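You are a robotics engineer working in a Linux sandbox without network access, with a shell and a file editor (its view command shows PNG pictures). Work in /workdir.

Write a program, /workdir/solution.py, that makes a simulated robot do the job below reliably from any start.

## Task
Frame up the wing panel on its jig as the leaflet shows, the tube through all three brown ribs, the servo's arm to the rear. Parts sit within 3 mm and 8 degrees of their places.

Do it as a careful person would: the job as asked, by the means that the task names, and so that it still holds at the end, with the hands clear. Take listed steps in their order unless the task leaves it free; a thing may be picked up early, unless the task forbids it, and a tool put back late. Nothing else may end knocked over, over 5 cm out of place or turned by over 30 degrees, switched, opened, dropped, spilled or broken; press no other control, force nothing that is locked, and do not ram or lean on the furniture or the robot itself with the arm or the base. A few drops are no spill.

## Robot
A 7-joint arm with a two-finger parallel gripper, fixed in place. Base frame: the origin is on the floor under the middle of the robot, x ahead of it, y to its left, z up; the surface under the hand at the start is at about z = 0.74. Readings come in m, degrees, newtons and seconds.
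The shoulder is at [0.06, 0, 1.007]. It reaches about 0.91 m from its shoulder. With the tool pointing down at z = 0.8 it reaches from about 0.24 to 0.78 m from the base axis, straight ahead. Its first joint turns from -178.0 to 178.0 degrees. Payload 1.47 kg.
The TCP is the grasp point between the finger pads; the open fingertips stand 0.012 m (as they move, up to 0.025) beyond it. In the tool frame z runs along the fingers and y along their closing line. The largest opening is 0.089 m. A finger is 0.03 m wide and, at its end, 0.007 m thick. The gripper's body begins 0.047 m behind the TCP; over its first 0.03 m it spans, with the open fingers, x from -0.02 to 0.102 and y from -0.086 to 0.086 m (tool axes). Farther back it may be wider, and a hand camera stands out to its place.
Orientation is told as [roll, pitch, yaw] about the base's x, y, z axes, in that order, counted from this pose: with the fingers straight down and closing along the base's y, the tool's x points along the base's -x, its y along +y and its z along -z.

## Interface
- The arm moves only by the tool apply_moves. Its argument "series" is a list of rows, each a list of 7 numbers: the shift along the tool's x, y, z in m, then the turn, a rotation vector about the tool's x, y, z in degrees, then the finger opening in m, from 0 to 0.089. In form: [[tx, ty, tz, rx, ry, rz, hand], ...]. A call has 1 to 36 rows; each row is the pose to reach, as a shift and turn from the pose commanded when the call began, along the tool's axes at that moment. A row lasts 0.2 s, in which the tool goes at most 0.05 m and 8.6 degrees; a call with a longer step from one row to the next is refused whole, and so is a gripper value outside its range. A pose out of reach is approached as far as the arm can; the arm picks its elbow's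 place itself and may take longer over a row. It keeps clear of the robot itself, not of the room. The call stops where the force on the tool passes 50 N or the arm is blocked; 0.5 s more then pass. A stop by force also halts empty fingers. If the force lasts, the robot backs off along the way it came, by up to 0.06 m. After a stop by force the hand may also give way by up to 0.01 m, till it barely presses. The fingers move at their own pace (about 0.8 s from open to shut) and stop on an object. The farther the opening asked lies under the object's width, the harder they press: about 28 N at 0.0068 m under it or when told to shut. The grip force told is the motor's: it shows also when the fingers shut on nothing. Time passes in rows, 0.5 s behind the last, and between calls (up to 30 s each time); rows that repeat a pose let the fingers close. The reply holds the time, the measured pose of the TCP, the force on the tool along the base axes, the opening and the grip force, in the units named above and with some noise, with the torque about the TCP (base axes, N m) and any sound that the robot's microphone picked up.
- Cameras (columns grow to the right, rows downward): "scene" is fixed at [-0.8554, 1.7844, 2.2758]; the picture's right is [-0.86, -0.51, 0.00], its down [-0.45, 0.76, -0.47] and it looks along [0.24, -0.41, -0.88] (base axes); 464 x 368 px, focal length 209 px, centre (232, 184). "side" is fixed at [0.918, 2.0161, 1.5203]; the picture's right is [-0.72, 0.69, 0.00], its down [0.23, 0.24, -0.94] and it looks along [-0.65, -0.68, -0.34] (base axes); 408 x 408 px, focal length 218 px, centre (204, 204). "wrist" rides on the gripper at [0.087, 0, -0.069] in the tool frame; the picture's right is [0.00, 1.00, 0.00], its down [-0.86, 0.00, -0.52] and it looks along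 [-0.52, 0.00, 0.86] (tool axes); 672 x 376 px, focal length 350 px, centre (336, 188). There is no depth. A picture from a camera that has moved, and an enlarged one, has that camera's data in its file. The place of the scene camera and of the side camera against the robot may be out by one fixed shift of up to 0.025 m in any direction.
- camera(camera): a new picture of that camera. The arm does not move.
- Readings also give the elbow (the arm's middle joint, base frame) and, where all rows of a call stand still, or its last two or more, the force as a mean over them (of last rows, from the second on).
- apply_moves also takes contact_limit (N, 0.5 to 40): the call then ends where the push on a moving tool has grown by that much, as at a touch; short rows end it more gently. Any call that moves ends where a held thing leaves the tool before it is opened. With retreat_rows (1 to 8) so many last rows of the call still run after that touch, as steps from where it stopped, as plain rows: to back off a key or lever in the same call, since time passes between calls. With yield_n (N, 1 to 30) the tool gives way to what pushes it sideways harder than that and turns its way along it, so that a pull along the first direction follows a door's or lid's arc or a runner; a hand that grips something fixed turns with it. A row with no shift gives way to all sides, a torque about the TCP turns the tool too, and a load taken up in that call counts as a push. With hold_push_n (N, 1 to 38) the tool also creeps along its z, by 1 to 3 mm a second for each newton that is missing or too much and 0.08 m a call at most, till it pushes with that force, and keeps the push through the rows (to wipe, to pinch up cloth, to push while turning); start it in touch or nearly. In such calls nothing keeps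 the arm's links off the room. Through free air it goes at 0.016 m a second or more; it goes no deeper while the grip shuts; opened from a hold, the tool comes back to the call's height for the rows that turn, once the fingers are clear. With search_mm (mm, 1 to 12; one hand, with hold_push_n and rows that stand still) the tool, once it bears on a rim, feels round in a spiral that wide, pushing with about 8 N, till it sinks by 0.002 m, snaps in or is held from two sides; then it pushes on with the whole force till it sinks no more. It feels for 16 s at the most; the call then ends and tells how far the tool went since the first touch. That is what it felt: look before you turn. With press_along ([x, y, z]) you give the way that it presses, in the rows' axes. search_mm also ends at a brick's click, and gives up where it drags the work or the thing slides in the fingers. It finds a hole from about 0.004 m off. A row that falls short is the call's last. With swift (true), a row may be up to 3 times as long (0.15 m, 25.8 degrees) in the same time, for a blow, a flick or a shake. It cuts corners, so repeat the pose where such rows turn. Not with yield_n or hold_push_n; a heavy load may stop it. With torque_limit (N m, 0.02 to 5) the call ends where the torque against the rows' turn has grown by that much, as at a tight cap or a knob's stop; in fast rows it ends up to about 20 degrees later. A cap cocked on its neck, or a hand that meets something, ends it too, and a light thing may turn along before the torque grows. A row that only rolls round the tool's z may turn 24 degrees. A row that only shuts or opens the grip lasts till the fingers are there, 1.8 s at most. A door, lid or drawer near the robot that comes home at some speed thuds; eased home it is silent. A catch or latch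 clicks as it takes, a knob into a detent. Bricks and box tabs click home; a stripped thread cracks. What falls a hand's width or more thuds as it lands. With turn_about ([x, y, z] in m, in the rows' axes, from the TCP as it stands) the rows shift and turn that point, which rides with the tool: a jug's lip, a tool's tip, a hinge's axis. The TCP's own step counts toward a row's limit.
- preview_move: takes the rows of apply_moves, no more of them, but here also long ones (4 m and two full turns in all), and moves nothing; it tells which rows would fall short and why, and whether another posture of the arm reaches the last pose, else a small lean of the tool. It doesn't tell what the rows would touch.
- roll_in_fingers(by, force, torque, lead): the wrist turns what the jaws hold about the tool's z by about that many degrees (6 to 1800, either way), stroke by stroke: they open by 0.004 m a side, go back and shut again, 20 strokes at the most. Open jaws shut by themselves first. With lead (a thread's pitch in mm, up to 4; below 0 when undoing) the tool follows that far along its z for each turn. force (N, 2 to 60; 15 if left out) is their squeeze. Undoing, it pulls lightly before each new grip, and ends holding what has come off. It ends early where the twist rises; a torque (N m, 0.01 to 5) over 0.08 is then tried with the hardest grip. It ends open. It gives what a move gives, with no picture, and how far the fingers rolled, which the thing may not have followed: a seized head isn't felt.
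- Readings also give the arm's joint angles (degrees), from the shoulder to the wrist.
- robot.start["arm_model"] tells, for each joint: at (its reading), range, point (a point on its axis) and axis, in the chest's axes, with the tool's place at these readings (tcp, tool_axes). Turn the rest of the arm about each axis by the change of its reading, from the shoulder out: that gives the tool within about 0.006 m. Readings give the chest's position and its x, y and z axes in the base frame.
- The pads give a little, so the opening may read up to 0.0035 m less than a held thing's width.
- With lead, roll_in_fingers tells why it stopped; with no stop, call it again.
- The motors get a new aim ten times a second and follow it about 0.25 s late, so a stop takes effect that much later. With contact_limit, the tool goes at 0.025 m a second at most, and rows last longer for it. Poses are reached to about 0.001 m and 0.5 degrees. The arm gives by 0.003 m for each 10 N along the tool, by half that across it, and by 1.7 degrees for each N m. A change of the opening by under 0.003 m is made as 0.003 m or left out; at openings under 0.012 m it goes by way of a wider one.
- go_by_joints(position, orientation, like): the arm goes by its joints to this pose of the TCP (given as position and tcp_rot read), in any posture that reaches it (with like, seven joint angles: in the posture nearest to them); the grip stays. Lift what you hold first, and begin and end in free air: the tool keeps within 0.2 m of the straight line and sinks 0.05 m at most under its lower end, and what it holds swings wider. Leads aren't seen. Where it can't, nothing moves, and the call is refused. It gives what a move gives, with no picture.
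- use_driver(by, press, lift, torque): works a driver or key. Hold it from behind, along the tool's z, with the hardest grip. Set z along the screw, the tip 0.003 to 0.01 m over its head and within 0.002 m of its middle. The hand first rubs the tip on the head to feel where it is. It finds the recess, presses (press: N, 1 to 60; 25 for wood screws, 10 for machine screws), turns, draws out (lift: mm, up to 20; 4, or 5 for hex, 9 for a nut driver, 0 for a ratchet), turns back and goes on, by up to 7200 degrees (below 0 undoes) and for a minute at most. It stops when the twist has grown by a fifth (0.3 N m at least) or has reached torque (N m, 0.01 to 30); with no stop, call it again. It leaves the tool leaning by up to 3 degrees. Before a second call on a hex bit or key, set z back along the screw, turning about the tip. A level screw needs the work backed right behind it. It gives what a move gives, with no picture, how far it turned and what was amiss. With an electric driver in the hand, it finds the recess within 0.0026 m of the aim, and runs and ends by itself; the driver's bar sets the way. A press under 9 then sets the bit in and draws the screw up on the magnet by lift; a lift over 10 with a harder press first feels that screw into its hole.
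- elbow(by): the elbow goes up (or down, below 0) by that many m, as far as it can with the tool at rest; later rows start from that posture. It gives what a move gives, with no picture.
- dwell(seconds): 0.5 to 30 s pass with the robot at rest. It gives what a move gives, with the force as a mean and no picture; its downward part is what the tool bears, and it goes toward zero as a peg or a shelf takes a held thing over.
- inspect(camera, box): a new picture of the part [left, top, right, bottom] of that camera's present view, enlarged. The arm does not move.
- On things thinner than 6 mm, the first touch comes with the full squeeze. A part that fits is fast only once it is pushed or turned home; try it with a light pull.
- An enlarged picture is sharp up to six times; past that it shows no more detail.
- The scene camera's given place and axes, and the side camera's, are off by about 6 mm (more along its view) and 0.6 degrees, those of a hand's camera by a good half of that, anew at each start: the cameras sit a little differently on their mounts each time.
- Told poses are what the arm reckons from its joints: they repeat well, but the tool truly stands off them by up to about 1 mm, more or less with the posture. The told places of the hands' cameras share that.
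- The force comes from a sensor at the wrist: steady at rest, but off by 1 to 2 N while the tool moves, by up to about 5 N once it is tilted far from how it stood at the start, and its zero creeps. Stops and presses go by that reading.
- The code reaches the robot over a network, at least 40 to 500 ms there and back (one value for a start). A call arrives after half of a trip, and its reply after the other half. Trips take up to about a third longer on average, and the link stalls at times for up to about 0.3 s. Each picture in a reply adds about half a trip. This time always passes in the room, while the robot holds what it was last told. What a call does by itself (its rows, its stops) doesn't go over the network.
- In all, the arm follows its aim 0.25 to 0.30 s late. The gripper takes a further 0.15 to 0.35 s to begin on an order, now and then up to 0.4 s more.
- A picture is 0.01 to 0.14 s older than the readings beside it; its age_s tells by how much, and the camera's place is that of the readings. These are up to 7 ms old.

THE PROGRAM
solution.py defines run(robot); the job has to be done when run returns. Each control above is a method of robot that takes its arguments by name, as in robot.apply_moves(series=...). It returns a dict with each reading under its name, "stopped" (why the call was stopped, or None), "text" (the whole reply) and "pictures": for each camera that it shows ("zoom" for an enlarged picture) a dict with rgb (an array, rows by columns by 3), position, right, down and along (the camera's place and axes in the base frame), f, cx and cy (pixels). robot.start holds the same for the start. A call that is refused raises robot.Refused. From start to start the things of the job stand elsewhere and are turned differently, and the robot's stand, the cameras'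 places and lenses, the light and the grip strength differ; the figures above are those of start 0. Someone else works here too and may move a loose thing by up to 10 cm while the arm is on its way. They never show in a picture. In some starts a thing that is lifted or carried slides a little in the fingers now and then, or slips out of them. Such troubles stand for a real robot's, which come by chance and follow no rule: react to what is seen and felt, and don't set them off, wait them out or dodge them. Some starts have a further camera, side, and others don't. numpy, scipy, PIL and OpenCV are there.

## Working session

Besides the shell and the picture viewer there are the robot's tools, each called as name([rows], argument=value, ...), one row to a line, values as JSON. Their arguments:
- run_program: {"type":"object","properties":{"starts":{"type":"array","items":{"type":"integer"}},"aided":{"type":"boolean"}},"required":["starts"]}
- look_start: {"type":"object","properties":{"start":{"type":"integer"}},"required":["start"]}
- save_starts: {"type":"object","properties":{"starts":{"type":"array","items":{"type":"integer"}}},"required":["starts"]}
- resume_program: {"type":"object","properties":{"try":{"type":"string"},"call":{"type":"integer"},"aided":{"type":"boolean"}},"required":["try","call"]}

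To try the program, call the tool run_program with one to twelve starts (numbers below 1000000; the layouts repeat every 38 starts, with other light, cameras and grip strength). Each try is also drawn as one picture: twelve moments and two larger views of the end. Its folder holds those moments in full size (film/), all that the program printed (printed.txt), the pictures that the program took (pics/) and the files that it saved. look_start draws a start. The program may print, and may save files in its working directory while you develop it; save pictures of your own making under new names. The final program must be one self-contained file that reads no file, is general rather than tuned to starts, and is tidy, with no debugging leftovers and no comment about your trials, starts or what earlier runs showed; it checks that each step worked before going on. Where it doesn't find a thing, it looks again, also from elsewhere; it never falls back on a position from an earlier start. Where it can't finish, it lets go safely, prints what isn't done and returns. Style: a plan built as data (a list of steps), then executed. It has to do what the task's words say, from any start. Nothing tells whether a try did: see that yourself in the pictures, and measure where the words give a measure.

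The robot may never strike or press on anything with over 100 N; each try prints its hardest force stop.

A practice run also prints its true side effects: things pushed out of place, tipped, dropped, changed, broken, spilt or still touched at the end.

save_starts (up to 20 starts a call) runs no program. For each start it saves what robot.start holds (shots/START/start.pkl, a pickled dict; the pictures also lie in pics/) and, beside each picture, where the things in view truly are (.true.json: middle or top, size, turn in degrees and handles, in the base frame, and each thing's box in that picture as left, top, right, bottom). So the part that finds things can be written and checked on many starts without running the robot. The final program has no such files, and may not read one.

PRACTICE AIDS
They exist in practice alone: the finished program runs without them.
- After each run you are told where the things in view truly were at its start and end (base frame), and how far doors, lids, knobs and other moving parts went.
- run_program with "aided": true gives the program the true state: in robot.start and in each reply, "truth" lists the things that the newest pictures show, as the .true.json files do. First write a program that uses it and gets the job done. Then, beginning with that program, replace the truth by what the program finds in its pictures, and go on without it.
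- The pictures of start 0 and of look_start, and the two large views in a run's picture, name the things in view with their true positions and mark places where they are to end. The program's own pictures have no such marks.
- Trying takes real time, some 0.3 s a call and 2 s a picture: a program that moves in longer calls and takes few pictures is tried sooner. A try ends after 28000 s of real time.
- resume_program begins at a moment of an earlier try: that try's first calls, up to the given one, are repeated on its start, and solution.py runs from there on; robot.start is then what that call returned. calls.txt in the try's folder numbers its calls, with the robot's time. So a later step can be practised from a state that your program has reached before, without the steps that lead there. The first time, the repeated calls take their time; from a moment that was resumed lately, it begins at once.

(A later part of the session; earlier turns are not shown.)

```bash
cd /workdir; cat dev/src/50_job.py
```

```text
# ---------------------------------------------------------------- the job

TABLE = 740         # about the height of the table in the base frame
FRONT = (-170, -10)  # the middle of the free strip of the mat, where the loose parts lie
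TRIES = 5
SEATED = 2.5        # a part that is borne no higher than this over its place has gone in


@dataclass(eq=False)
class Part:
    name: str
    shape: Shape
    home: np.ndarray     # where the kit's racks hold it, in the jig's frame; None if it has no rack of its own
    place: np.ndarray    # where it belongs, in the jig's frame or in that of its base
    holds: list          # where on it the fingertips may meet, with y as their closing line; the best first
    width: float         # what the pads have between them
    way: list = ()       # the poses, relative to its place, by which it comes down to its guides
    feelers: list = ((0, 0),)  # the offsets at which it is offered to them
    strokes: list = ()   # the offsets to which it is rubbed where it sticks on their rim
    base: "Part" = None

    def __eq__(self, other):
        """A part stays the same one, however it is to be held and wherever it is to go."""
        return isinstance(other, Part) and self.name == other.name

    def __hash__(self):
        return hash(self.name)

    @property
    def long(self):
        return self.shape.size[0] > 200

    @property
    def loose(self):
        return self.shape in (MOUNT, SERVO)


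class Builder:
    def __init__(self, robot, parts):
        self.arm = Arm(robot)
        self.eye = Eye(self.arm)
        self.jig = None
        self.lying = {part: part.home for part in parts}  # where each part was last known, in the jig's frame
        self.held = None                                  # the pose of the held part in the tool's frame

    # ---- getting to know the bench

    def find_jig(self):
        """Looks from the start, then from above each blue patch, then round the table."""
        view = self.eye.view(self.arm.robot.start["pictures"]["wrist"])
        lookouts = [apply(at(yaw=yaw), (520, 0, 0))[:2] for yaw in (0, -40, 40, -80, 80)]
        _, middle = spot_jig(view, TABLE - 2 * MAT)
        for _ in range(10):
            if middle is None and not lookouts:
                break
            x, y = lookouts.pop(0) if middle is None else middle
            self.arm.swing(self.eye.stance((x, y, TABLE), 400, np.degrees(np.arctan2(y, x)), -20))
            view = self.eye.look()
            pose, seen = spot_jig(view, TABLE - 2 * MAT)
            if pose is not None:
                self.jig = pose
                return
            middle = seen if seen is not None and norm(seen - (x, y)) > 30 else None
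        raise Trouble("the jig is not to be seen")

    def calibrate(self):
        """Finds the camera's seat and colour cast and the jig's pose from views of the jig all round."""
        sights, seats = [], []
        for y, distance, yaw, pitch in ((0, 270, 0, -25), (110, 190, 0, -10), (-110, 190, 0, -10), (0, 200, 0, -30),
                                        (0, 200, 0, 5), (0, 210, 90, -25), (0, 210, 90, 10), (0, 210, -90, 10),
                                        (0, 210, -90, -25)):
            self.arm.swing(self.eye.stance(apply(self.jig, (0, y, 0)), distance, heading(self.jig) + yaw, pitch))
            view = self.eye.look()
            seats.append(gap(self.eye.seat, inv(self.arm.pose) @ view.told))
            found = fit_jig([view], self.jig, rough=12)
            if found.share > 0.7:
                sights.append((view, inv(view.pose) @ found.pose))
                self.jig = found.pose
        if len(sights) < 6:
            raise Trouble("the jig's plan cannot be made out")

        def misses(step):
            jig = self.jig @ twist(step[6:])
            return np.concatenate([gap(jig, view.told @ twist(step) @ seen) * (1, 1, 1, 5, 5, 5)
                                   for view, seen in sights])

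        step = np.zeros(12)
        for width in (20, 1):
            step = solve(misses, (5, 5, 5, 1, 1, 1) * 2, step, width)
        self.jig = self.jig @ twist(step[6:])
        self.eye.mounting = twist(step)
        self.eye.seat = self.eye.seat @ twist(np.mean(seats, 0))
        view, seen = sights[0]
        spots = view.pixels([(x, y - 20, 0) for x in (-50, 10, 45, 70) for y in STATIONS[:-1]], view.pose @ seen)
        columns, rows = spots[view.inside(spots)].astype(int).T
        blue = np.median(view.rgb[rows, columns], 0) / JIG_BLUE
        self.eye.balance = blue.mean() / blue

    def sort_ribs(self):
        """Tells the brown ribs in the racks from the pale ones."""
        racks = [at(*rack, MAT) for rack in RIB_RACKS]
        points, _ = RIB.skin(200, np.random.default_rng(0))
        tints = [[] for _ in racks]
        for spots in ([(-100, 300), (30, 300)], [(-100, 230), (30, 230)], [(-100, 360), (30, 360)]):
            for view in self.overlook(spots):
                for tint, rack in zip(tints, racks):
                    seen = apply(self.jig @ rack, points)
                    columns, rows = np.int32(view.pixels(seen[view.clear(seen, [])]).round()).T
                    r, g, _ = view.rgb[rows, columns].T
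                    tint += list((g / (r + 1))[view.shows("wood")[rows, columns]])
            paleness = np.array([np.median(tint) if len(tint) > 30 else np.nan for tint in tints])
            ranked = np.sort(paleness)
            if np.isfinite(ranked[-1]) and ranked[3] - ranked[2] > 0.08:
                for tone, slots in (("brown", paleness <= ranked[2]), ("pale", paleness > ranked[2])):
                    ribs = [part for part in self.lying if part.name.startswith(tone)]
                    self.lying.update(zip(ribs, np.array(racks)[slots]))
                return
        raise Trouble("the racks do not show three brown ribs and six pale ones")

    # ---- getting about

    def others(self, part):
        """The (solid, pose) of all that is known to be on the bench besides this part."""
        return [(fixture, self.jig) for fixture in FIXTURES] + [
            (coat, self.jig @ pose) for other, pose in self.lying.items() if other != part and pose is not None
            for coat in other.shape.coats]

    def headroom(self, part=None):
        """A height over the jig that is well clear of all but this part."""
        tops = [apply(pose, coat.corners)[:, 2].max() for other, pose in self.lying.items()
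                if other != part and pose is not None for coat in other.shape.coats]
        return max(20, *tops) + 16

    def aloft(self, tool, height):
        """This pose of the tool, raised or lowered till the fingertips are that high over the jig."""
        tips = apply(inv(self.jig) @ tool, (0, 0, finger_length(self.arm.opening)))
        return at(z=height - tips[2]) @ tool

    def cruise(self, tool, height=None, **options):
        """Goes up, over and down to this pose of the tool, with the fingertips at least that high on the way."""
        height = height or max(48, self.headroom())
        if self.aloft(self.arm.pose, height)[2, 3] > self.arm.pose[2, 3] + 3:
            self.arm.go(self.aloft(self.arm.pose, height), pace=12, rest=0)
        if self.aloft(tool, height)[2, 3] > tool[2, 3] + 3:
            self.arm.travel(self.aloft(tool, height), **options)
            self.arm.go(tool, pace=12)
        else:
            self.arm.travel(tool, **options)

    def carry(self, part, pose):
        """Lifts the held part and carries it gently to over this pose."""
        height = self.headroom(part) + part.holds[0][2, 3]
        self.arm.rise(12, pace=4, rest=0)
        self.cruise(self.aloft(pose @ inv(self.held), height), height, pace=12, turn=4)

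    # ---- finding parts

    def overlook(self, spots):
        """Wide pictures from over these spots."""
        views = []
        for spot in spots:
            stance = self.eye.stance(apply(self.jig, (*np.clip(spot, (-220, -380), (130, 380)), MAT)), 240, heading(self.jig), -12, above=10)
            self.cruise(self.arm.within_reach(stance), 90)
            views.append(self.eye.look())
        return views

    def survey(self, part, pose):
        """Close pictures of a part from either side."""
        spot = pose @ at(*part.shape.middle)
        yaw = heading(spot) if not part.loose else heading(self.jig)
        yaw += 180 * (abs(self.arm.wrist_turn(at(*spot[:3, 3], yaw) @ DOWN)) > 120)
        reach = {True: [(-220, -40), (-220, 40), (0, 40), (0, -40)], False: [(-10, -40), (-10, 40)]}[part.long]
        if part.shape is TUBE:
            reach = [(-60, -40), (-60, 40), (10, 40)]
        views = []
        for x, y in reach:
            tool = self.aloft(at(*spot[:3, 3], yaw) @ at(x, y) @ DOWN, max(48, self.headroom()))
            self.cruise(self.arm.within_reach(tool))
            views.append(self.eye.look())
        return views

    def measure(self, part, guesses):
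        """Fits a part in close pictures, from the best of these guesses. Gives its pose, or None."""
        shape, others = part.shape, self.others(part)
        self.lying[part] = inv(self.jig) @ guesses[0]
        views = self.survey(part, guesses[0])
        found = max((fit_shape(views, shape, guess, slack(shape, 2.5, 0.01 if shape in BARS else 4), (4, 2, 1, 0.7),
                               others, at(*shape.middle)) for guess in guesses), key=lambda found: found.worth)
        if found.share < 0.55 or found.count < 30:
            return None
        self.lying[part] = inv(fit_jig(views, self.jig, [*others, (shape, found.pose)]).pose) @ found.pose
        return found.pose

    def search(self, part):
        """Looks for a part round where it was last known, then farther afield, then all over the mat."""
        shape, others, last = part.shape, self.others(part), self.lying[part]
        near = np.array(FRONT if last is None else last[:2, 3])
        flip = at(*shape.middle) @ at(yaw=180) @ at(*-shape.middle)
        views = []
        for spots in (near + [(-35, -80), (35, -80), (35, 80), (-35, 80)],
                      near + [(-90, 170), (-90, 0), (-90, -170), (90, -170), (90, 0), (90, 170)],
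                      [(-140, -300), (50, -300), (50, -100), (-140, -100), (-140, 100), (50, 100), (50, 300), (-140, 300)]):
            views = self.overlook(spots)
            poses = [pose for pose in hunt(views, shape, self.jig, others)
                     if part.loose or pose[:3, 0] @ (self.jig @ last)[:3, 0] > 0]
            fits = [fit_shape(views, shape, pose, slack(shape, 4, 12), (4, 2, 1, 0.7), others, at(*shape.middle))
                    for pose in poses]
            best = max(fits, key=lambda found: found.worth, default=None)
            if best and best.share > 0.4:
                level = shape is TUBE or shape in BARS and abs(roll_of(best.pose)) < 20
                guess = unrolled(best.pose, shape.middle) if level else best.pose
                pose = self.measure(part, [guess, guess @ flip] if part.loose else [guess])
                if pose is not None:
                    return pose
        raise Trouble("it is not to be seen")

    def find_ends(self, part, pose):
        """Looks along the whole of a long part, which may have been taken for a stretch of itself."""
        spots = apply(inv(self.jig) @ pose, [(x, 30, 0) for x in (-170, -60, 60, 170)])[:, :2]
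        shift = lengthwise(self.overlook(spots), part.shape, pose, self.jig, self.others(part))
        again = self.measure(part, [pose @ at(shift)]) if abs(shift) > 2 else pose
        return pose @ at(shift) if again is None else again

    def locate(self, part):
        pose = None if self.lying[part] is None else self.measure(part, [self.jig @ self.lying[part]])
        return self.search(part) if pose is None else pose

    def place_of(self, part):
        if part.base is None:
            return part.place
        base = self.lying[part.base]
        return at(*base[:2, 3], 0, heading(base)) @ part.place

    def error(self, part):
        """How far a part's middle lies from its place, or its turn, with 8 degrees counting as 3 mm."""
        middle = at(*part.shape.middle)
        off = gap(self.place_of(part) @ middle, self.lying[part] @ middle)
        return max(norm(off[:3]), norm(off[3:]) * 3 / 8)

    # ---- taking parts

    def clashes(self, part, tool, opening):
        """How many points of the open fingers would be inside something else."""
        points = np.array(list(product(np.linspace(-15, 15, 13), np.r_[-7.5:0.1:2.5] - opening / 2,
                                       finger_length(part.width) - np.r_[0:30:5])))
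        points = np.vstack([points, points * (1, -1, 1)])
        return sum(other.contains(apply(inv(place) @ tool, points)).sum() for other, place in self.others(part))

    def hand(self, part, pose, hold, lean):
        """The tool's pose for this hold on a part, and the part's pose in the tool's frame."""
        spot = pose @ hold
        if abs(roll_of(spot)) < 6:
            spot = unrolled(spot)
        if part.loose and abs(spot[2, 0]) < 0.07:
            spot = at(*spot[:3, 3], heading(spot), 0, roll_of(spot))
        hand = at(z=15 * abs(np.sin(np.radians(lean))), pitch=-lean) @ DOWN @ at(z=-finger_length(part.width))
        return spot @ hand, inv(hold @ hand)

    def grasp(self, part, pose, then):
        """The hold, lean and opening that suit a part at this pose, which is to go to the pose then."""
        options = []
        for (rank, hold), room in product(enumerate(part.holds), (11, 5)):
            leans = (lean for lean in range(30) if self.arm.reaches(at(z=60) @ self.hand(part, pose, hold, lean)[0]))
            lean = next(leans, 0)
            tool, held = self.hand(part, pose, hold, lean)
            turn = max(abs(self.arm.wrist_turn(tool)), abs(self.arm.wrist_turn(then @ inv(held))))
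            cost = 5 * self.clashes(part, tool, part.width + room) + rank - room / 2 + max(turn - 120, 0) / 5
            options.append((cost, hold, lean, part.width + room))
        return min(options, key=lambda option: option[0])[1:]

    def take(self, part, pose, hold, lean, opening):
        """Shuts the fingers on a part, after a last look from just over it."""
        arm, shape = self.arm, part.shape
        arm.opening = opening
        self.cruise(self.hand(part, pose, hold, lean)[0] @ at(z=-25))
        last = fit_shape([self.eye.look()], shape, pose, (0.05 if part.long else 1, 1, 0.05, 0.05, 0.05, 1),
                         (2, 1, 0.7), self.others(part), inv(pose) @ unrolled(pose))
        if last.share < 0.4:
            raise Trouble("it is not where it was")
        tool, held = self.hand(part, last.pose, hold, lean)
        if arm.move(tool @ at(z=-6), pace=5, contact_limit=6):
            arm.move(tool, pace=2, contact_limit=6)
        x, _, z, _, pitch, _ = gap(arm.pose, tool)
        if z > 2.5:
            raise Trouble("the fingers met something on the way down")
        arm.grip(SHUT)
        arm.wait()
        if abs(arm.width - part.width) > 1.5:
            raise Trouble("the fingers did not get hold of it")
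        self.held = at(x, 0, z, pitch=pitch) @ held

    # ---- putting parts in

    def sight(self, part):
        """Carries the held part to beside its place and sees both from there. Gives the place in the base frame."""
        aside = at(y=45 if part.shape is MOUNT else 15)
        self.carry(part, self.jig @ self.place_of(part) @ aside)
        self.arm.wait()
        self.arm.tare()
        view, others = self.eye.look(), self.others(part)
        spread = (0.5 if part.loose else 0.01, 0.7, 0.01, 0.01, 0.01, 0.5)
        found = fit_shape([view], part.shape, view.tool @ self.held, spread, (2, 1, 0.7), others, part.holds[0])
        self.held = inv(view.tool) @ found.pose
        return fit_jig([view], self.jig, [*others, (part.shape, found.pose)]).pose @ self.place_of(part)

    def sink(self, part, pose):
        """Lowers the held part to pose, giving way sideways, till something bears it. Tells how high it stays."""
        arm, goal = self.arm, (pose @ inv(self.held))[:3, 3]
        for _ in range(40):
            left, push = goal - arm.pose[:3, 3], arm.push()
            if push[2] > 5 + 3 * (left[2] < -2) or left[2] > 5:
                break
            aside = 0.15 * push[:2] if norm(push) > 1 else 0.6 * left[:2]
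            arm.nudge((*aside, -2 if push[2] < 3 else -1.2))
        arm.nudge(push * (0.15, 0.15, 0.5))
        return -left[2]

    def rub(self, part, pose):
        """Rubs the held part to and fro about pose, where something bears it. Tells whether it dropped."""
        arm = self.arm
        for stroke in part.strokes:
            goal = (pose @ at(*stroke) @ inv(self.held))[:3, 3]
            for _ in range(16):
                left, push = goal - arm.pose[:3, 3], arm.push()
                way = unit(left[:2])
                if left[2] > 1.2:
                    return True
                if norm(left[:2]) < 0.6 or push[:2] @ way < -8:
                    break
                arm.nudge((*(1.2 * way), np.clip(0.4 * (push[2] - 5), -2, 1)))
        return False

    def lower(self, part):
        """Sets the held part down into its guides, feeling about for them where it rests on their rim."""
        arm, place = self.arm, self.sight(part)

        def here(height):
            return at(*((arm.pose @ self.held)[:2, 3] - place[:2, 3]), height) @ place

        arm.go(at(z=(arm.pose @ self.held)[2, 3] - place[2, 3]) @ place @ inv(self.held), pace=8, rest=0)
        for tries, offset in enumerate(part.feelers):
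            aim = place @ at(*offset)
            if tries:
                arm.rise(2)
            if all(arm.move(aim @ stop @ inv(self.held), pace=4, turn=4, rest=2, contact_limit=5) for stop in part.way):
                arm.tare()
            height = self.sink(part, aim)
            while height > SEATED and self.rub(part, here(height)):
                height = self.sink(part, here(0))
            if height <= SEATED:
                self.held = self.held if part.loose else inv(arm.pose) @ place
                return
        if part.shape is not RIB or height > 6:
            raise Trouble("it does not go into its place")
        arm.nudge(arm.push() * (0.15, 0.15, 0.5))

    def thread(self, part):
        """Pushes the held tube through the root ribs, feeling about for a hole where its tip meets a rib."""
        arm, outside = self.arm, at(-104)
        depth, *aside = apply(inv(part.place) @ self.lying[part], (75, 0, 0)) - (75, 0, 0)
        if norm(aside) < 4 and depth > -100:
            place = arm.pose @ self.held @ inv(self.lying[part]) @ part.place
        else:
            place = self.sight(part)
            start = place @ outside @ inv(self.held)
            arm.go(at(z=arm.pose[2, 3] - start[2, 3]) @ start, pace=12, rest=0)
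            if not arm.move(place @ outside @ at(-6) @ inv(self.held), pace=5, contact_limit=5):
                raise Trouble("it met something on the way down")
            arm.go(start, pace=2)
        for offset in part.feelers:
            line = place @ at(0, *offset)
            depth = (inv(line) @ arm.pose @ self.held)[0, 3]
            for back in (2, 1):
                arm.go(line @ at(depth - back) @ inv(self.held), pace=2, rest=0)
            if arm.move(line @ inv(self.held), pace=2, contact_limit=5):
                return
        arm.go(place @ outside @ at(-4) @ inv(self.held), pace=4)
        raise Trouble("it does not go through the ribs")

    def set_down(self, part, pose):
        """Puts the held part down where it needs no guiding."""
        self.carry(part, self.jig @ pose)
        self.arm.wait()
        self.arm.tare()
        self.arm.move(at(z=3) @ self.jig @ pose @ inv(self.held), pace=4, rest=2, contact_limit=4)
        self.sink(part, self.jig @ pose)

    def let_go(self, part, room=7):
        """Opens the fingers and lifts them away. The part counts as lying where they left it."""
        arm = self.arm
        if self.held is not None:
            self.lying[part] = inv(self.jig) @ arm.pose @ self.held
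            self.held = None
        if arm.opening == SHUT:
            arm.grip(max(arm.width + room, 12))
        arm.go(arm.pose @ at(z=-25), pace=6, rest=0)

    def recover(self, part):
        """Frees the hand after a mishap: what it still holds goes back to where it came from."""
        if self.held is not None and self.arm.width > 1.2:
            try:
                self.set_down(part, self.lying[part] if part.home is None else part.home)
            except Trouble as trouble:
                print(f"{part.name}: {trouble}")
        self.let_go(part)

    def stand_up(self, part, pose):
        """Lays the servo, which has fallen on its side, on the free mat, and turns it upright there by its lugs."""
        side, spot = np.sign(roll_of(pose)), at(*FRONT, MAT)
        upright = at(yaw=90 + 90 * side)
        flat = upright @ at(z=5.8, roll=90 * side)
        for holds, place in (([at(0, y, z, yaw) for z in (1.5, 5) for y in (9, 11) for yaw in (90, -90)], flat),
                             ([at(0, 3, 15.2, -90, -62)], upright)):
            task = replace(part, holds=[inv(flat) @ hold for hold in holds], width=31.8, place=spot @ place)
            self.take(task, pose, *self.grasp(task, pose, self.jig @ task.place))
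            self.set_down(task, task.place)
            self.let_go(task, 18)
            pose = self.locate(part)
            if norm(gap(self.jig @ task.place, pose)[3:]) > 30:
                raise Trouble("it did not stay as it was put down")
        return pose

    def install(self, part, put):
        """Puts a part in its place and looks at it there, again and again till it sits."""
        for tries in range(TRIES + 1):
            pose = self.locate(part)
            if self.error(part) < (2.2 if tries < TRIES else 3):
                return
            if tries == TRIES:
                raise Trouble("it does not sit in its place")
            try:
                if part.long and tries:
                    pose = self.find_ends(part, pose)
                if abs(roll_of(pose)) > 60 and part.shape is SERVO:
                    pose = self.stand_up(part, pose)
                if abs(roll_of(pose)) > 40:
                    raise Trouble("it has fallen over")
                self.take(part, pose, *self.grasp(part, pose, self.jig @ self.place_of(part)))
                put(self, part)
                self.let_go(part)
            except Trouble as trouble:
                print(f"{part.name}: {trouble}")
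                self.recover(part)

    def withdraw(self):
        self.cruise(self.aloft(self.jig @ at(-120) @ DOWN, 160), 90)
        self.arm.grip(OPEN)


def make_plan():
    """The steps in the leaflet's order: a name, a method of the Builder, and its arguments."""
    def cross(*sizes):
        return [offset for x, y in sizes for offset in ((x, 0), (-x, 0), (0, y), (0, -y))] + [(0, 0)]

    def strip(name, shape, y, z, place, tips, width, entry):
        holds = [at(x, 0, tip) for tip in tips for x in (-20, 20, -60, 60, -100, 100)]
        way = [at(z=entry + 3), at(z=entry + 1)]
        strokes = cross((0, 2), (0, 4)) if shape is TOP_SPAR else cross((2, 2), (4, 3.5), (8, 2))
        return Part(name, shape, at(-20, y, z), place, holds, width, way, strokes=strokes), Builder.lower

    def rib(tone, station):
        holds = [at(x, 0, tip) for tip in (8, 11.5, 15) for x in (3, -8, 14)]
        return Part(f"{tone} rib at {station} mm", RIB, None, at(-4, station), holds, 3, [at(z=19), at(z=17)],
                    strokes=cross((1.5, 1.5), (3, 2.5))), Builder.lower

    tube = Part("tube", TUBE, at(-150, 110, -4, -90), at(-14, 140, 7.5, -90), [at(-62), at(-62, 0, 2)], 8,
                feelers=[(0, 0), *circle(0, 0, 0.8, 6), *circle(0, 0, 1.6, 10)])
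    mount = Part("servo mount", MOUNT, None, at(-1, -60), [at(24.4, 0, tip, yaw) for tip in (14, 16.5) for yaw in (90, -90)], 5.6,
                 [at(0, -0.75, 36, roll=-30), at(0, -0.75, 17, roll=-30), at(z=11, roll=-10), at(z=5)],
                 [(0, 0), (0, 1.2), (0, -1.2), (1.2, 0), (-1.2, 0)])
    servo = Part("servo", SERVO, None, at(-0.5, 0, 3), [at(0, 0, tip, yaw) for tip in (13, 16.5, 20) for yaw in (0, 180)], 12,
                 [at(z=13), at(z=11)], [(0, 0), *cross((0.8, 0.8)), *circle(0, 0, 1.4, 8)], base=mount)
    parts = [
        strip("tall spar", TALL_SPAR, -226, MAT, at(-36, 0, 0, -90), (3, 7), 3, 11),
        strip("low spar", LOW_SPAR, -260, MAT, at(34, 0, 0, -90), (3, 6), 3, 11),
        *[rib("pale", station) for station in STATIONS[:2:-1]],
        *[rib("brown", station) for station in STATIONS[2::-1]],
        (tube, Builder.thread),
        (mount, Builder.lower),
        (servo, Builder.lower),
        strip("trailing edge", TRAILING_EDGE, -374, -2, at(71.3, 0, 0, -90), (-1.2, 0.3), 26, 11),
        strip("leading edge", LEADING_EDGE, -328, -2, at(-71.9, 0, 0, -90), (1, 3), 11, 16),
        strip("top spar", TOP_SPAR, -294, -2, at(-36, 0, 19, -90), (-1, 1.5), 8, 7),
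    ]
    return [("find the jig", Builder.find_jig, ()),
            ("measure the jig", Builder.calibrate, ()),
            ("sort the ribs", Builder.sort_ribs, ()),
            *[(f"put in the {part.name}", Builder.install, (part, put)) for part, put in parts],
            ("clear the hand", Builder.withdraw, ())]


def run(robot):
    plan = make_plan()
    builder = Builder(robot, [arguments[0] for _, _, arguments in plan if arguments])
    for done, (name, action, arguments) in enumerate(plan):
        try:
            action(builder, *arguments)
        except (Trouble, robot.Refused) as trouble:
            print(f"Could not {name}: {trouble}.")
            print("Not done:", "; ".join(step[0] for step in plan[done:]))
            return
    print("The wing panel is framed up.")
```

```bash
cd /workdir; cat runs/025_start9/log.txt | cut -c1-200 | grep -v "part  \|part c" | tail -45; echo; cat runs/025_start28/log.txt | cut -c1-200 | grep -v "part  \|part c"; ls runs/025_start9 runs/025_start9/pics | head -80
```

```text
   GRASP [ 0.  -9.4  3. ] yaw -90 (0, 42.8)
   fit[take] n34 0.74 70 [ 0.62  0.   -0.41 -0.   -1.2  -0.01] T-m [-1.6  1.4 -0.6] yaw 22.0 tilt 90
    tips c [-168.47    0.59    5.99] F [ 0.29  0.08  0.14 -0.01  0.02 -0.01] w 42.8 
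    tips c [-169.47   -4.62    3.71] F [ 0.39 -0.12  0.04 -0.02  0.03 -0.02] w 42.8 
   SINK 3.9
   fit[measure] n36 0.84 132 [ 2.88 -0.16 -4.46 -0.1  -1.53 -0.11] T-m [-1.7  0.9 -1.1] yaw -90.0 tilt 0
   AT servo t 242 err 175.3 [-168.39  -10.16  -11.61   -0.09   -1.47   -0.24] 
   GRASP [ 0.  0. 13.] yaw 0 (0, 23)
   fit[take] n37 0.82 73 [ 0.   -0.04 -0.    0.    0.01  0.03] T-m [-1.7  0.9 -1.1] yaw -90.0 tilt 0
    tips c [-168.49  -10.2     7.61] F [ 0.28 -0.27  0.66  0.    0.02  0.04] w 22.9 
    tips c [-168.3   -10.43    1.21] F [ 0.18 -0.17  0.56 -0.01 -0.01  0.04] w 22.9 
   fit[sight] n38 0.55 21 [ 1.81 -0.32 -0.    0.    0.   -0.13] T-m [-3.8  0.9 -5.7] yaw -90.0 tilt 1
   jig[sight] 0.93 552 [ 0.03 -0.18  0.18  0.07 -0.04 -0.01]
   SINK 4.4
   SINK 4.3
   SINK 4.4
   SINK 4.3
   SINK 4.3
   SINK 4.4
   SINK 4.3
   SINK 4.0
   SINK 4.2
   SINK 4.3
   SINK 4.3
   SINK 4.2
   SINK 4.1
   SINK 4.3
servo: it does not go into its place
   SINK 4.1
   fit[measure] n40 0.82 130 [-2.25 -0.34 -4.51  0.36  0.81  0.4 ] T-m [-1.   0.6 -0.8] yaw -90.0 tilt 0
   AT servo t 458 err 178.4 [-171.87  -10.63  -11.71    0.05   -0.92   -0.07] 
   GRASP [ 0.  0. 13.] yaw 0 (0, 23)
   fit[take] n41 0.88 77 [-0.06  0.18 -0.   -0.    0.01 -0.31] T-m [-0.9  0.4 -0.8] yaw -90.0 tilt 0
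    tips c [-170.79   -9.86    7.  ] F [-0.11 -0.12  0.37 -0.01 -0.04  0.  ] w 23.2 
    tips c [-171.14  -11.09    1.2 ] F [-0.21 -0.02  0.07 -0.01 -0.05  0.01] w 23.2 
   fit[sight] n42 0.72 26 [-0.05 -0.45 -0.    0.    0.    0.07] T-m [-2.1  0.4 -1.6] yaw -90.0 tilt 0
   jig[sight] 0.94 559 [ 0.65 -0.17  0.12  0.04 -0.06  0.02]
   SINK 8.7
   SINK 8.7
   SINK 8.6
   SINK 8.9
   SINK 0.2
   fit[measure] n44 0.86 102 [-0.25 -0.87 -0.46 -0.34 -0.53 -0.15] T-m [-1.7  0.9 -0.4] yaw -90.0 tilt 0
   AT servo t 538 err 1.7 [ -2.19 -63.01   2.78  -0.29  -0.81  -0.14] [-0.47 -1.64 -0.22 -0.29 -0.81 -0.12]
DONE servo t 538 real 988

JIG [570.19 -91.59 762.64   0.02   0.17   0.1 ] [ 3.81  0.13  6.59  0.1   0.14 -0.26] [0.9  0.99 1.13]
   fit[search] 0.68 317 [-172.82 -153.38  -13.39    0.87   -1.83  116.49]
   fit[search] 0.74 342 [-172.8  -153.25  -13.25   -0.86    1.77  -63.55]
   fit[search] 0.55 251 [-172.95 -153.33  -13.32   -0.41   -1.83  116.94]
   fit[search] 0.74 343 [-172.81 -153.26  -13.27   -0.85    1.78  -63.55]
   fit[search] 0.69 320 [-172.84 -153.39  -13.41    0.91   -1.7   116.57]
   fit[search] 0.74 342 [-172.8  -153.24  -13.24   -0.86    1.76  -63.55]
   fit[measure] n16 0.84 257 [-0.34  1.54  1.73  1.05 -2.58  1.49] T-m [-0.8  2.1 -2.6] yaw -153.0 tilt 0
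   fit[measure] n16 0.73 235 [ 0.47 -1.66  2.   -1.24  3.39  1.54] T-m [-0.8  1.8 -2.8] yaw -153.0 tilt 0
   AT servo mount t 53 err 194.3 [-171.54 -152.3   -11.55    0.21   -0.79  -62.04] 
   GRASP [24.4  0.  14. ] yaw 90 (0, 16.6)
   fit[take] n17 0.95 125 [-0.02  0.35 -0.03 -0.01  0.   -0.08] T-m [-1.1  1.9 -2.5] yaw -153.0 tilt 0
    tips c [-160.07 -173.84    8.94] F [ 0.1  -0.1   0.    0.    0.03  0.01] w 16.0 
    tips c [-160.15 -173.64    1.94] F [ 0.2   0.1   0.   -0.02  0.04  0.01] w 16.0 
   fit[sight] n18 0.82 76 [ 1.51  0.26 -0.   -0.   -0.    0.3 ] T-m [-1.5  0.  -3. ] yaw -90.0 tilt 0
   jig[sight] 0.91 306 [ 0.25  0.25 -0.08  0.   -0.01  0.02]
   SINK 1.1
   fit[measure] n20 0.93 300 [-0.71 -2.14 -1.03 -0.19 -0.27 -0.07] T-m [-0.3  1.  -1.6] yaw -90.0 tilt 0
   AT servo mount t 98 err 2.1 [ -2.27 -61.71  -0.16  -0.05  -0.07  -0.01] [-1.27 -1.71 -0.16 -0.05 -0.07 -0.01]
DONE servo mount t 98 real 148
   fit[search] 0.61 187 [-212.58  150.51  -15.29   90.53   -0.39  -81.21]
   fit[search] 0.60 183 [-212.57  150.49  -15.28   90.49   -0.36  -81.21]
   fit[search] 0.60 185 [-212.58  150.5   -15.3    90.45   -0.33  -81.2 ]
   fit[measure] n26 0.60 118 [-0.56  0.03 -1.    0.98  0.75  0.07] T-m [-0.9  2.4 -1.8] yaw -48.0 tilt 90
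   fit[measure] n26 0.43 81 [ 0.61 -1.25 -1.22 -5.37 -0.74  0.24] T-m [-0.2 -3.9 -1.8] yaw -48.0 tilt 90
   AT servo t 115 err 308.1 [-211.68  151.21  -15.25   91.5    -0.47  -80.46] 
   GRASP [ 0.  -4.3  9. ] yaw 147 (0, 42.8)
   fit[take] n27 0.53 51 [-0.23 -0.01 -0.41  0.   -0.1  -0.  ] T-m [-1.3  2.  -1.8] yaw -48.0 tilt 90
    tips c [-220.34  150.04  -12.55] F [-0.05  0.04  0.24 -0.02 -0.03  0.  ] w 42.8 
    tips c [-219.79  150.29  -18.44] F [-0.25 -0.36  0.24  0.04 -0.06  0.  ] w 42.8 
   SINK -0.7
   fit[measure] n29 0.85 162 [ 0.04 -0.64 -1.02  1.69  0.2   0.71] T-m [-0.4  2.1 -1.6] yaw -24.0 tilt 90
   AT servo t 153 err 181.3 [-170.59  -11.19   -6.21   91.71   -0.64  179.98] 
   GRASP [0.  9.4 3. ] yaw 90 (0, 42.8)
   fit[take] n30 0.75 73 [-0.75  0.04  1.4   0.   -0.87  0.02] T-m [-1.4  0.6 -1.5] yaw -24.0 tilt 90
    tips c [-169.55   -0.45    6.39] F [-0.31 -0.06  0.02 -0.04 -0.02  0.07] w 42.8 
    tips c [-169.99   -5.65    3.49] F [-0.01  0.04  0.12 -0.03  0.01  0.04] w 42.8 
   SINK 2.7
   fit[measure] n32 0.76 123 [-0.55  1.73 -3.91 -0.03  0.5  -0.38] T-m [-0.6  1.9 -1.8] yaw 90.0 tilt 0
   AT servo t 190 err 175.8 [-170.23  -11.09  -12.28    0.07    0.76  179.67] 
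   GRASP [ 0.  0. 13.] yaw 0 (0, 23)
   fit[take] n33 0.93 83 [-0.03 -0.72  0.   -0.   -0.01 -0.11] T-m [-0.7  1.2 -1.8] yaw 90.0 tilt 0
    tips c [-170.69   -9.56    6.77] F [ 0.25 -0.38 -0.32  0.04  0.03  0.04] w 22.8 
    tips c [-170.07  -10.18    0.28] F [ 0.35  0.12 -0.22 -0.04  0.03  0.03] w 22.8 
   fit[sight] n34 0.92 36 [ 0.64 -0.69 -0.   -0.    0.   -0.05] T-m [-0.2  1.3 -2. ] yaw -90.0 tilt 1
   jig[sight] 0.94 523 [ 0.08 -0.16 -0.03  0.05 -0.05 -0.01]
   SINK 0.2
   fit[measure] n36 0.86 98 [ 0.67 -0.51 -0.31 -0.05 -0.39  0.15] T-m [-0.5  1.9 -1.3] yaw -89.0 tilt 0
   AT servo t 240 err 0.7 [ -3.01 -62.26   2.65  -0.15  -0.2    0.56] [-0.24 -0.56 -0.35 -0.15 -0.2   0.56]
DONE servo t 240 real 348
runs/025_start9:
calls.txt
film
film.png
log.txt
pics
printed.txt
solution.py
v030_measure_0.jpg
v030_measure_1.jpg
v038_sight_0.jpg

runs/025_start9/pics:
000_scene.json
000_scene.png
000_side.json
000_side.png
000_wrist.json
000_wrist.png
003_wrist.json
003_wrist.png
007_wrist.json
007_wrist.png
010_wrist.json
010_wrist.png
014_wrist.json
014_wrist.png
017_wrist.json
017_wrist.png
021_wrist.json
021_wrist.png
025_wrist.json
025_wrist.png
028_wrist.json
028_wrist.png
032_wrist.json
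032_wrist.png
035_wrist.json
035_wrist.png
039_wrist.json
039_wrist.png
041_wrist.json
041_wrist.png
044_wrist.json
044_wrist.png
046_wrist.json
046_wrist.png
049_wrist.json
049_wrist.png
051_wrist.json
051_wrist.png
056_wrist.json
056_wrist.png
067_wrist.json
067_wrist.png
101_wrist.json
101_wrist.png
103_wrist.json
103_wrist.png
107_wrist.json
107_wrist.png
117_wrist.json
117_wrist.png
135_wrist.json
135_wrist.png
137_wrist.json
137_wrist.png
140_wrist.json
140_wrist.png
142_wrist.json
142_wrist.png
145_wrist.json
145_wrist.png
147_wrist.json
147_wrist.png
149_wrist.json
149_wrist.png
152_wrist.json
152_wrist.png
155_wrist.json
```

```bash
cd /workdir; cat dev/src/10_geom.py dev/src/20_shapes.py dev/src/40_arm.py
```

```text
"""Frames up the wing panel on its jig.

Lengths are in mm, angles in degrees, poses are 4 x 4 matrices. The jig's frame has its origin
in the middle of the jig's top, x towards the trailing edge, y towards the root and z up.
"""
from dataclasses import dataclass, replace
from itertools import product

import cv2
import numpy as np
from numpy.linalg import inv, norm
from scipy.spatial import ConvexHull
from scipy.spatial.transform import Rotation


class Trouble(Exception):
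    """Something did not work out."""


# ---------------------------------------------------------------- poses

def frame(axes, origin):
    pose = np.eye(4)
    pose[:3, :3], pose[:3, 3] = axes, origin
    return pose


def at(x=0.0, y=0.0, z=0.0, yaw=0.0, pitch=0.0, roll=0.0):
    return frame(Rotation.from_euler("xyz", [roll, pitch, yaw], degrees=True).as_matrix(), [x, y, z])


def twist(step):
    """The pose of a shift and a rotation vector."""
    return frame(Rotation.from_rotvec(step[3:6], degrees=True).as_matrix(), step[:3])


def gap(a, b):
    """The shift and rotation vector that lead from pose a to pose b, in a's axes."""
    step = inv(a) @ b
    return np.r_[step[:3, 3], Rotation.from_matrix(step[:3, :3]).as_rotvec(degrees=True)]


def apply(pose, points):
    return np.asarray(points, float) @ pose[:3, :3].T + pose[:3, 3]


def unit(vectors):
    return vectors / np.maximum(norm(vectors, axis=-1, keepdims=True), 1e-9)


def heading(pose):
    return np.degrees(np.arctan2(pose[1, 0], pose[0, 0]))


def roll_of(pose):
    return np.degrees(np.arctan2(pose[2, 1], pose[2, 2]))


def unrolled(pose, about=(0, 0, 0)):
    """This pose, turned round its x axis through a point of its own till its y axis is level."""
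    return pose @ at(*about, roll=-roll_of(pose)) @ inv(at(*about))


def wrap(angle):
    return (angle + 180) % 360 - 180


DOWN = at(roll=180)  # the fingers point down, the camera is on the +x side


# ---------------------------------------------------------------- shapes

def box(xs, ys, zs):
    return np.array([(x, y, z) for x in xs for y in ys for z in zs], float)


def plate(outline, half=1.5):
    """An x-z outline, thickened along y."""
    return np.array([(x, y, z) for x, z in outline for y in (-half, half)], float)


def bar(section, half=172):
    """A y-z section, drawn out along x."""
    return np.array([(x, y, z) for y, z in section for x in (-half, half)], float)


def circle(a, b, radius, corners=24):
    turns = np.linspace(0, 2 * np.pi, corners, endpoint=False)
    return np.c_[a + radius * np.cos(turns), b + radius * np.sin(turns)]


def post(outline, low, high):
    """An x-y outline, drawn out along z."""
    return np.array([(x, y, z) for x, y in outline for z in (low, high)], float)


def dots(a, b, step):
    """Points spread along the segment from a to b, and its direction at each."""
    a, b = np.asarray(a, float), np.asarray(b, float)
    length = norm(b - a)
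    count = max(int(length / step), 3 if length > 2.5 else 1)
    return a + np.outer((np.arange(count) + 0.5) / count, b - a), np.tile(unit(b - a), (count, 1))


class Solid:
    """A union of convex pieces that rays can be cast against."""

    def __init__(self, paint, pieces):
        faces = [np.unique(ConvexHull(piece).equations.round(5), axis=0) for piece in pieces]
        most = max(map(len, faces))
        self.faces = np.array([np.resize(planes, (most, 4)) for planes in faces])
        self.paint, self.pieces, self.hull = paint, pieces, self

    def hit(self, eye, points, swell=0.0):
        """Where the ray from eye through each point first enters: 1 at the point, inf for a miss."""
        slope = self.faces[..., :3] @ (points - eye).T
        height = (self.faces[..., :3] @ eye + self.faces[..., 3] - swell)[..., None]
        crossing = -height / np.where(abs(slope) < 1e-9, 1e-9, slope)
        enter = np.where(slope <= -1e-9, crossing, 0).max(1)
        leave = np.where(slope > -1e-9, crossing, np.inf).min(1)
        return np.where(enter < leave, enter, np.inf).min(0)

    def contains(self, points):
        return (self.faces[..., :3] @ points.T + self.faces[..., 3:] < 0).all(1).any(0)


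class Shape(Solid):
    """A part's solid with points along its edges, and trims in other paints. Its origin is under its middle."""

    def __init__(self, paint, pieces, trims=()):
        super().__init__(paint, pieces)
        self.coats, self.corners = [self, *trims], np.vstack(pieces)
        self.hull, self.size = Solid(paint, [self.corners]), np.ptp(self.corners, axis=0)
        self.middle = self.corners.min(0) + self.size / 2
        rows = []
        for piece in pieces:
            hull = ConvexHull(piece)
            for i, neighbours in enumerate(hull.neighbors):
                for k, j in enumerate(neighbours):
                    one, two = hull.equations[i, :3], hull.equations[j, :3]
                    if i < j and one @ two < 0.9999:
                        points, along = dots(*piece[np.delete(hull.simplices[i], k)], 2.5)
                        rows.append(np.c_[points, along, np.tile(np.r_[one, two], (len(points), 1))])
        self.edges = np.vstack(rows).reshape(-1, 4, 3)

    def skin(self, count, dice):
        """Random points on the hull, with their normals."""
        hull = ConvexHull(self.corners)
        triangles = self.corners[hull.simplices]
        areas = norm(np.cross(triangles[:, 1] - triangles[:, 0], triangles[:, 2] - triangles[:, 0]), axis=1)
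        picks = np.searchsorted(np.cumsum(areas) / areas.sum(), (np.arange(count) + 0.5) / count)
        return np.einsum("nk,nki->ni", dice.dirichlet((1, 1, 1), count), triangles[picks]), hull.equations[picks, :3]

    def outline(self, eye):
        """Points of the silhouette seen from eye, with their edge's and their outward direction."""
        points, along, one, two = self.edges.transpose(1, 0, 2)
        sight = eye - points
        rim = (one * sight).sum(1) * (two * sight).sum(1) < 0
        points, along, normal = points[rim], along[rim], (one + two)[rim]
        out = unit(np.cross(along, sight[rim]))
        out *= np.sign((out * normal).sum(1))[:, None]
        free = np.isinf(self.hit(eye, points + 0.15 * out)) & np.isinf(self.hit(eye, points + 0.8 * out))
        return points[free], along[free], out[free]

    def creases(self, eye):
        """Points of the sharp edges between two faces that are both seen from eye."""
        points, along, one, two = self.edges.transpose(1, 0, 2)
        sight = unit(eye - points)
        sharp = (np.minimum((one * sight).sum(1), (two * sight).sum(1)) > 0.15) & ((one * two).sum(1) < 0.5)
        for face, other in ((one, two), (two, one)):
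            sharp[sharp] = self.hit(eye, (points + 0.1 * face - 0.5 * other)[sharp]) > 1
        return points[sharp], along[sharp], (one - two)[sharp]


def rib_shape():
    return Shape("wood", [plate(outline) for outline in (
        [(-62, 0), (-62, 14), (-54, 20), (-44, 23.5), (-37, 24.4), (-36.2, 23.4), (-36.2, 0)],
        [(-36.2, 0), (-36.2, 19), (-33.75, 19), (-33.75, 0)],
        [(-33.75, 8.2), (-33.75, 19), (-30.25, 19), (-30.25, 8.2)],
        [(-30.25, 0), (-30.25, 19), (-27.8, 19), (-27.8, 0)],
        [(-27.8, 0), (-27.8, 24), (-27, 25), (-16, 24.8), (4, 22.5), (24, 19), (36.25, 15.7), (36.25, 0)],
        [(36.25, 6.2), (36.25, 15.7), (39.75, 14.8), (39.75, 6.2)],
        [(39.75, 0), (39.75, 14.8), (62, 9), (62, 0)])])


def spar_shape(height):
    """A comb: a rail with teeth between the slots for the ribs."""
    stops = np.r_[-173.75, STATIONS, 173.75]
    teeth = [(a + 1.75, b - 1.75) for a, b in zip(stops, stops[1:])]
    return Shape("wood", [box((-172, 172), (-1.5, 1.5), (0, height / 2))] + [
        plate([(a, height / 2), (a, height - 1), (a + (a > -172), height),
               (b - (b < 172), height), (b, height - 1), (b, height / 2)]) for a, b in teeth])


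STATIONS = np.arange(160, -161, -40)  # the ribs' places along the span, from the root on
MAT, TABLE_TOP = -12, -21             # the heights of the mat that the kit stands on, and of the table

RIB, TALL_SPAR, LOW_SPAR = rib_shape(), spar_shape(16), spar_shape(12)
TOP_SPAR = Shape("black", [box((-172, 172), (-4, 4), (0, 6))])
LEADING_EDGE = Shape("wood", [bar([(5.5, 0), (5.5, 14), (0, 12.2), (-4, 8.6), (-5.5, 5), (-5.3, 1.5), (-4, 0)])])
TRAILING_EDGE = Shape("wood", [bar([(-13, 0), (-13, 9), (13, 2.5), (13, 0)])])
TUBE = Shape("black", [bar(circle(0, 4, 4), 75)])
BARS = TOP_SPAR, LEADING_EDGE, TRAILING_EDGE, TUBE  # their outlines do not tell their roll
MOUNT = Shape("yellow", [box((-31.3, 31.3), (-17.5, 17.5), (0, 3)), box((21.6, 27.2), (-5.8, 5.8), (3, 20))]
              + [box((-17.2, 16.2), (6.6 * side, 10.5 * side), (3, 12)) for side in (-1, 1)]
              + [box(xs, (-6.6, 6.6), (3, 12)) for xs in ((-17.2, -12.7), (11.7, 16.2))])
SERVO = Shape("black", [box((-11.4, 11.4), (-5.8, 5.8), (0, 23.5)), box((-15.9, 15.9), (-5.7, 5.7), (10.5, 12)),
                        post(circle(6, 0, 5.3, 12), 23.5, 27.7)],
              [Shape("white", [post([(x, y * side) for x, y in ((2.2, 1.7), (3.7, 3), (21, 2.1), (22.2, 1))
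                                     for side in (-1, 1)], 28.1, 30)]),
               *[Shape("orange", [box((-9.1, 9.1), (5.9 * side, 6.1 * side), (12.3, 20.7))]) for side in (-1, 1)]])


def jig_lines():
    """The thin white lines of the plan on the jig."""
    lines = [((x, -170), (x, 170)) for x in (-76.9, 83.9)]
    lines += [((x, y - 35), (x, y - 5)) for x in (-66.15, -37.9, -34.2, 32.05, 36.05, 58.05) for y in STATIONS[:-1]]
    lines += [((a, y + side), (b, y + side)) for y in STATIONS[3:] for side in (-1.87, 1.87)
              for a, b in ((-63, -41), (-31, 29), (39, 55))]
    lines += [((a, y), (b, y)) for y in (-171.7, 172) for a, b in ((-75, -68), (60, 82))]
    return [np.vstack(rows) for rows in zip(*[dots((*a, 0), (*b, 0), 4) for a, b in lines])]


def jig_borders():
    """The borders of the jig's blue: points, their directions, and the way out of the blue."""
    borders = [((-88, 190), (100, 190)), ((100, 190), (100, -190)), ((100, -190), (-100, -190)),
               ((-100, -190), (-100, 118)), ((-90, 122), (-90, 188)),
               ((-31, -76.2), (29.4, -76.2)), ((29.4, -76.2), (29.4, -43.8)),
               ((29.4, -43.8), (-31, -43.8)), ((-31, -43.8), (-31, -76.2))]
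    borders += [((-60 * side - 4, y + 2.2 * side), (60 * side - 4, y + 2.2 * side))[::-1]
                for y in STATIONS[:3] for side in (-1, 1)]
    points, along = [np.vstack(rows) for rows in zip(*[dots((*a, 0), (*b, 0), 4) for a, b in borders])]
    return points, along, np.cross([0, 0, 1], along)


def blocks(spots, length, width, zs):
    return [box((x - length / 2, x + length / 2), (y - width / 2, y + width / 2), zs) for x, y in spots]


RIB_RACKS = [(-109, 227), (56, 264), (-109, 264), (56, 301), (-109, 301), (56, 338), (-109, 338), (56, 375),
             (-109, 375)]
JIG_LINES, JIG_BORDERS = jig_lines(), jig_borders()
JIG_FITTINGS = Solid("wood", [
    *blocks(product((-36, 34), (-171.5, 171.5)), 18, 15, (0, 10)),
    *blocks([*product((-80.5, 87.5), (-145, -60, 60, 145)), *product((-71.5, 67.5), (-175.5, 175.5))], 6, 6, (0, 9))])
FIXTURES = [  # all that the kit has besides its parts, in the jig's frame
    JIG_FITTINGS,
    Solid("blue", blocks([(0, 0)], 200, 380, (MAT, 0))),
    Solid("green", blocks([(-22, 0)], 356, 800, (TABLE_TOP, MAT))),
    Solid("yellow", blocks([(-1, -60)], 60.5, 32.5, (-0.1, 0))),
    Solid("wood", [*blocks([(-1, -60)], 60.5, 32.5, (-0.1, 0)), *blocks([(-95, 155)], 10, 70, (-0.1, 0)),
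                   *blocks(product([-4], STATIONS[:3]), 124, 4.4, (-0.1, 0))]),
    Solid("wood", [*blocks([(x + block, y + side) for x, y in RIB_RACKS for block in (-49, 21) for side in (-4.5, 4.5)],
                           11, 5, (MAT, -2)),
                   *blocks(product((-120, 80), (-264.5, -255.5, -230.5, -221.5)), 11, 5, (MAT, -2)),
                   *blocks(product((-129, 88), [-336]), 8, 112, (MAT, -2)),
                   *blocks(product((-157.5, -142.5), (70, 150)), 7, 8, (MAT, 2)),
                   *blocks(product((-105.5, 105.5), (-155, 155)), 10, 30, (MAT, -2)),
                   *blocks(product([-14], (-195.5, 195.5)), 30, 10, (MAT, -2))])]


def finger_length(opening):
    """How far the fingertips stand beyond the TCP."""
    return np.interp(opening, (0, 12, 26, 40, 60, 89), (23.7, 24.65, 24.8, 23.7, 20.65, 11.8))


def fingers(opening):
    """What the fingers hide, in the tool's frame."""
    tip, inner = finger_length(opening), opening / 2
    return Solid(None, [box(xs, (side * inner, side * (inner + thick)), (-60, tip - back)) for side in (-1, 1)
                        for xs, thick, back in (((-15, 15), 7.5, 0), ((-15, 15), 15, 12), ((-20, 20), 45, 26))])


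# ---------------------------------------------------------------- the arm and its camera

OPEN, SHUT = 89.0, 0.0
WRIST = (0, 0, -247)  # in the tool's frame
SHOULDER_REACH = 628  # how far from the shoulder the wrist's bend may go with the elbow still bent


class Arm:
    """Moves of the tool, in the base frame. Each starts from the measured pose."""

    def __init__(self, robot):
        self.robot, self.opening, self.zero = robot, OPEN, np.zeros(6)
        self.read(robot.start)
        self.shoulder = (np.array(robot.start["arm_model"]["point"][1]) + robot.start["chest position"]) * 1000

    def read(self, reply):
        self.reply = reply
        roll, pitch, yaw = reply["tcp_rot"]
        self.pose = at(*np.array(reply["position"]) * 1000, yaw, pitch, roll) @ at(pitch=180)
        self.width = reply["grip_width"] * 1000
        self.load = np.r_[reply.get("mean force") or reply["contact_force"], reply["moment"]]

    def tare(self):
        self.zero = self.load

    def push(self):
        """The force on the tool."""
        return (self.load - self.zero)[:3]

    def rows(self, steps, **options):
        """Runs steps (shift and rotation vector, in the tool's axes). Tells whether nothing stopped them."""
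        series = [[*map(float, step[:3] / 1000), *map(float, step[3:]), self.opening / 1000] for step in steps]
        self.read(self.robot.apply_moves(series=series, **options))
        if self.opening == SHUT and self.width < 1.2:
            raise Trouble("it is not between the fingers")
        return not self.reply["stopped"]

    def move(self, goal, pace=35.0, turn=7.0, rest=1, **options):
        """Goes straight to goal, by pace mm or turn degrees a row. Tells whether it got there."""
        while True:
            start, way = self.pose, gap(self.pose, goal)
            count = int(max(norm(way[:3]) / pace, norm(way[3:]) / turn)) + 1
            steps = [way * k / count for k in range(1, min(count, 32) + 1)]
            if not self.rows(steps + steps[-1:] * rest, **options):
                return False
            if norm(gap(start @ twist(steps[-1]), self.pose)[:3]) > 10:
                return False
            if count <= 32:
                return True

    def go(self, goal, **options):
        """A move through free air."""
        if not self.move(goal, **options):
            raise Trouble(f"the arm did not get through ({self.reply['stopped'] or 'out of reach'})")

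    def rise(self, by, **options):
        self.go(at(z=by) @ self.pose, **options)

    def travel(self, goal, **options):
        """A longer move, with the wrist turning the way round that its last joint allows."""
        now, then = self.reply["joint angles"][6], self.wrist_turn(goal)
        if abs(now - then) > 120:
            middle = at(*(self.pose[:3, 3] + goal[:3, 3]) / 2) @ DOWN
            self.go(middle @ at(yaw=(now + then) / 2 - self.wrist_turn(middle)), rest=0, **options)
        self.go(goal, **options)

    def nudge(self, shift):
        """Shifts the tool's aim a little, in the base's axes, and lets the force settle."""
        if not self.rows([np.r_[shift @ self.pose[:3, :3], 0, 0, 0]] * 3):
            raise Trouble(f"the arm was stopped ({self.reply['stopped']})")

    def grip(self, opening):
        self.opening = float(opening)
        self.rows(np.zeros((1, 6)))

    def wait(self):
        self.read(self.robot.dwell(seconds=0.5))

    def reaches(self, pose):
        """Whether the tool can take this pose without stretching the arm out."""
        arm = apply(pose, WRIST) - self.shoulder
        along = arm @ pose[:3, 2]
        return np.hypot(along, norm(arm - along * pose[:3, 2]) - 76) < SHOULDER_REACH

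    def within_reach(self, pose):
        """This pose, with the wrist leaning towards the shoulder as far as it has to."""
        hinge = at(*pose[:3, 3], yaw=self.bearing(pose))
        poses = [hinge @ at(pitch=-lean) @ inv(hinge) @ pose for lean in range(40)]
        return next(filter(self.reaches, poses), pose)

    def bearing(self, pose):
        x, y, _ = apply(pose, WRIST) - self.shoulder
        return np.degrees(np.arctan2(y, x))

    def wrist_turn(self, pose):
        """The last joint's angle at this pose, if the elbow stands upright."""
        return wrap(self.bearing(pose) - heading(pose))

    def swing(self, goal):
        """Goes to goal by the joints, into the posture with the elbow upright. High over the table only."""
        roll, pitch, yaw = Rotation.from_matrix((goal @ at(pitch=180))[:3, :3]).as_euler("xyz", degrees=True)
        like = [self.bearing(goal), 10, 0, 110, 0, 60, np.clip(self.wrist_turn(goal), -170, 170)]
        try:
            self.read(self.robot.go_by_joints(position=[float(v) for v in goal[:3, 3] / 1000],
                                              orientation=[float(roll), float(pitch), float(yaw)],
                                              like=[float(v) for v in like]))
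        except self.robot.Refused as refusal:
            raise Trouble(f"the arm cannot get there ({refusal})")
        if self.reply["stopped"]:
            raise Trouble(f"the arm was stopped ({self.reply['stopped']})")
        self.wait()


class Eye:
    """The hand camera, and how it really sits on the hand."""

    def __init__(self, arm):
        self.arm, self.balance, self.mounting = arm, np.ones(3), np.eye(4)
        self.seat = inv(arm.pose) @ View(arm.robot.start["pictures"]["wrist"], self.balance, self.mounting).told

    def view(self, picture):
        view = View(picture, self.balance, self.mounting)
        view.tool = view.told @ inv(self.seat)
        view.screens = [(fingers(self.arm.width), view.tool)]
        return view

    def look(self):
        return self.view(self.arm.robot.camera(camera="wrist")["pictures"]["wrist"])

    def stance(self, target, distance, yaw, pitch=0.0, above=8.0):
        """The tool's pose from which target shows that far away, that many degrees over the picture's middle."""
        tool = at(yaw=yaw, pitch=pitch) @ DOWN
        camera = tool @ self.seat @ self.mounting @ at(roll=above)
        return at(*(np.asarray(target) - apply(camera, (0, 0, distance)))) @ tool
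```

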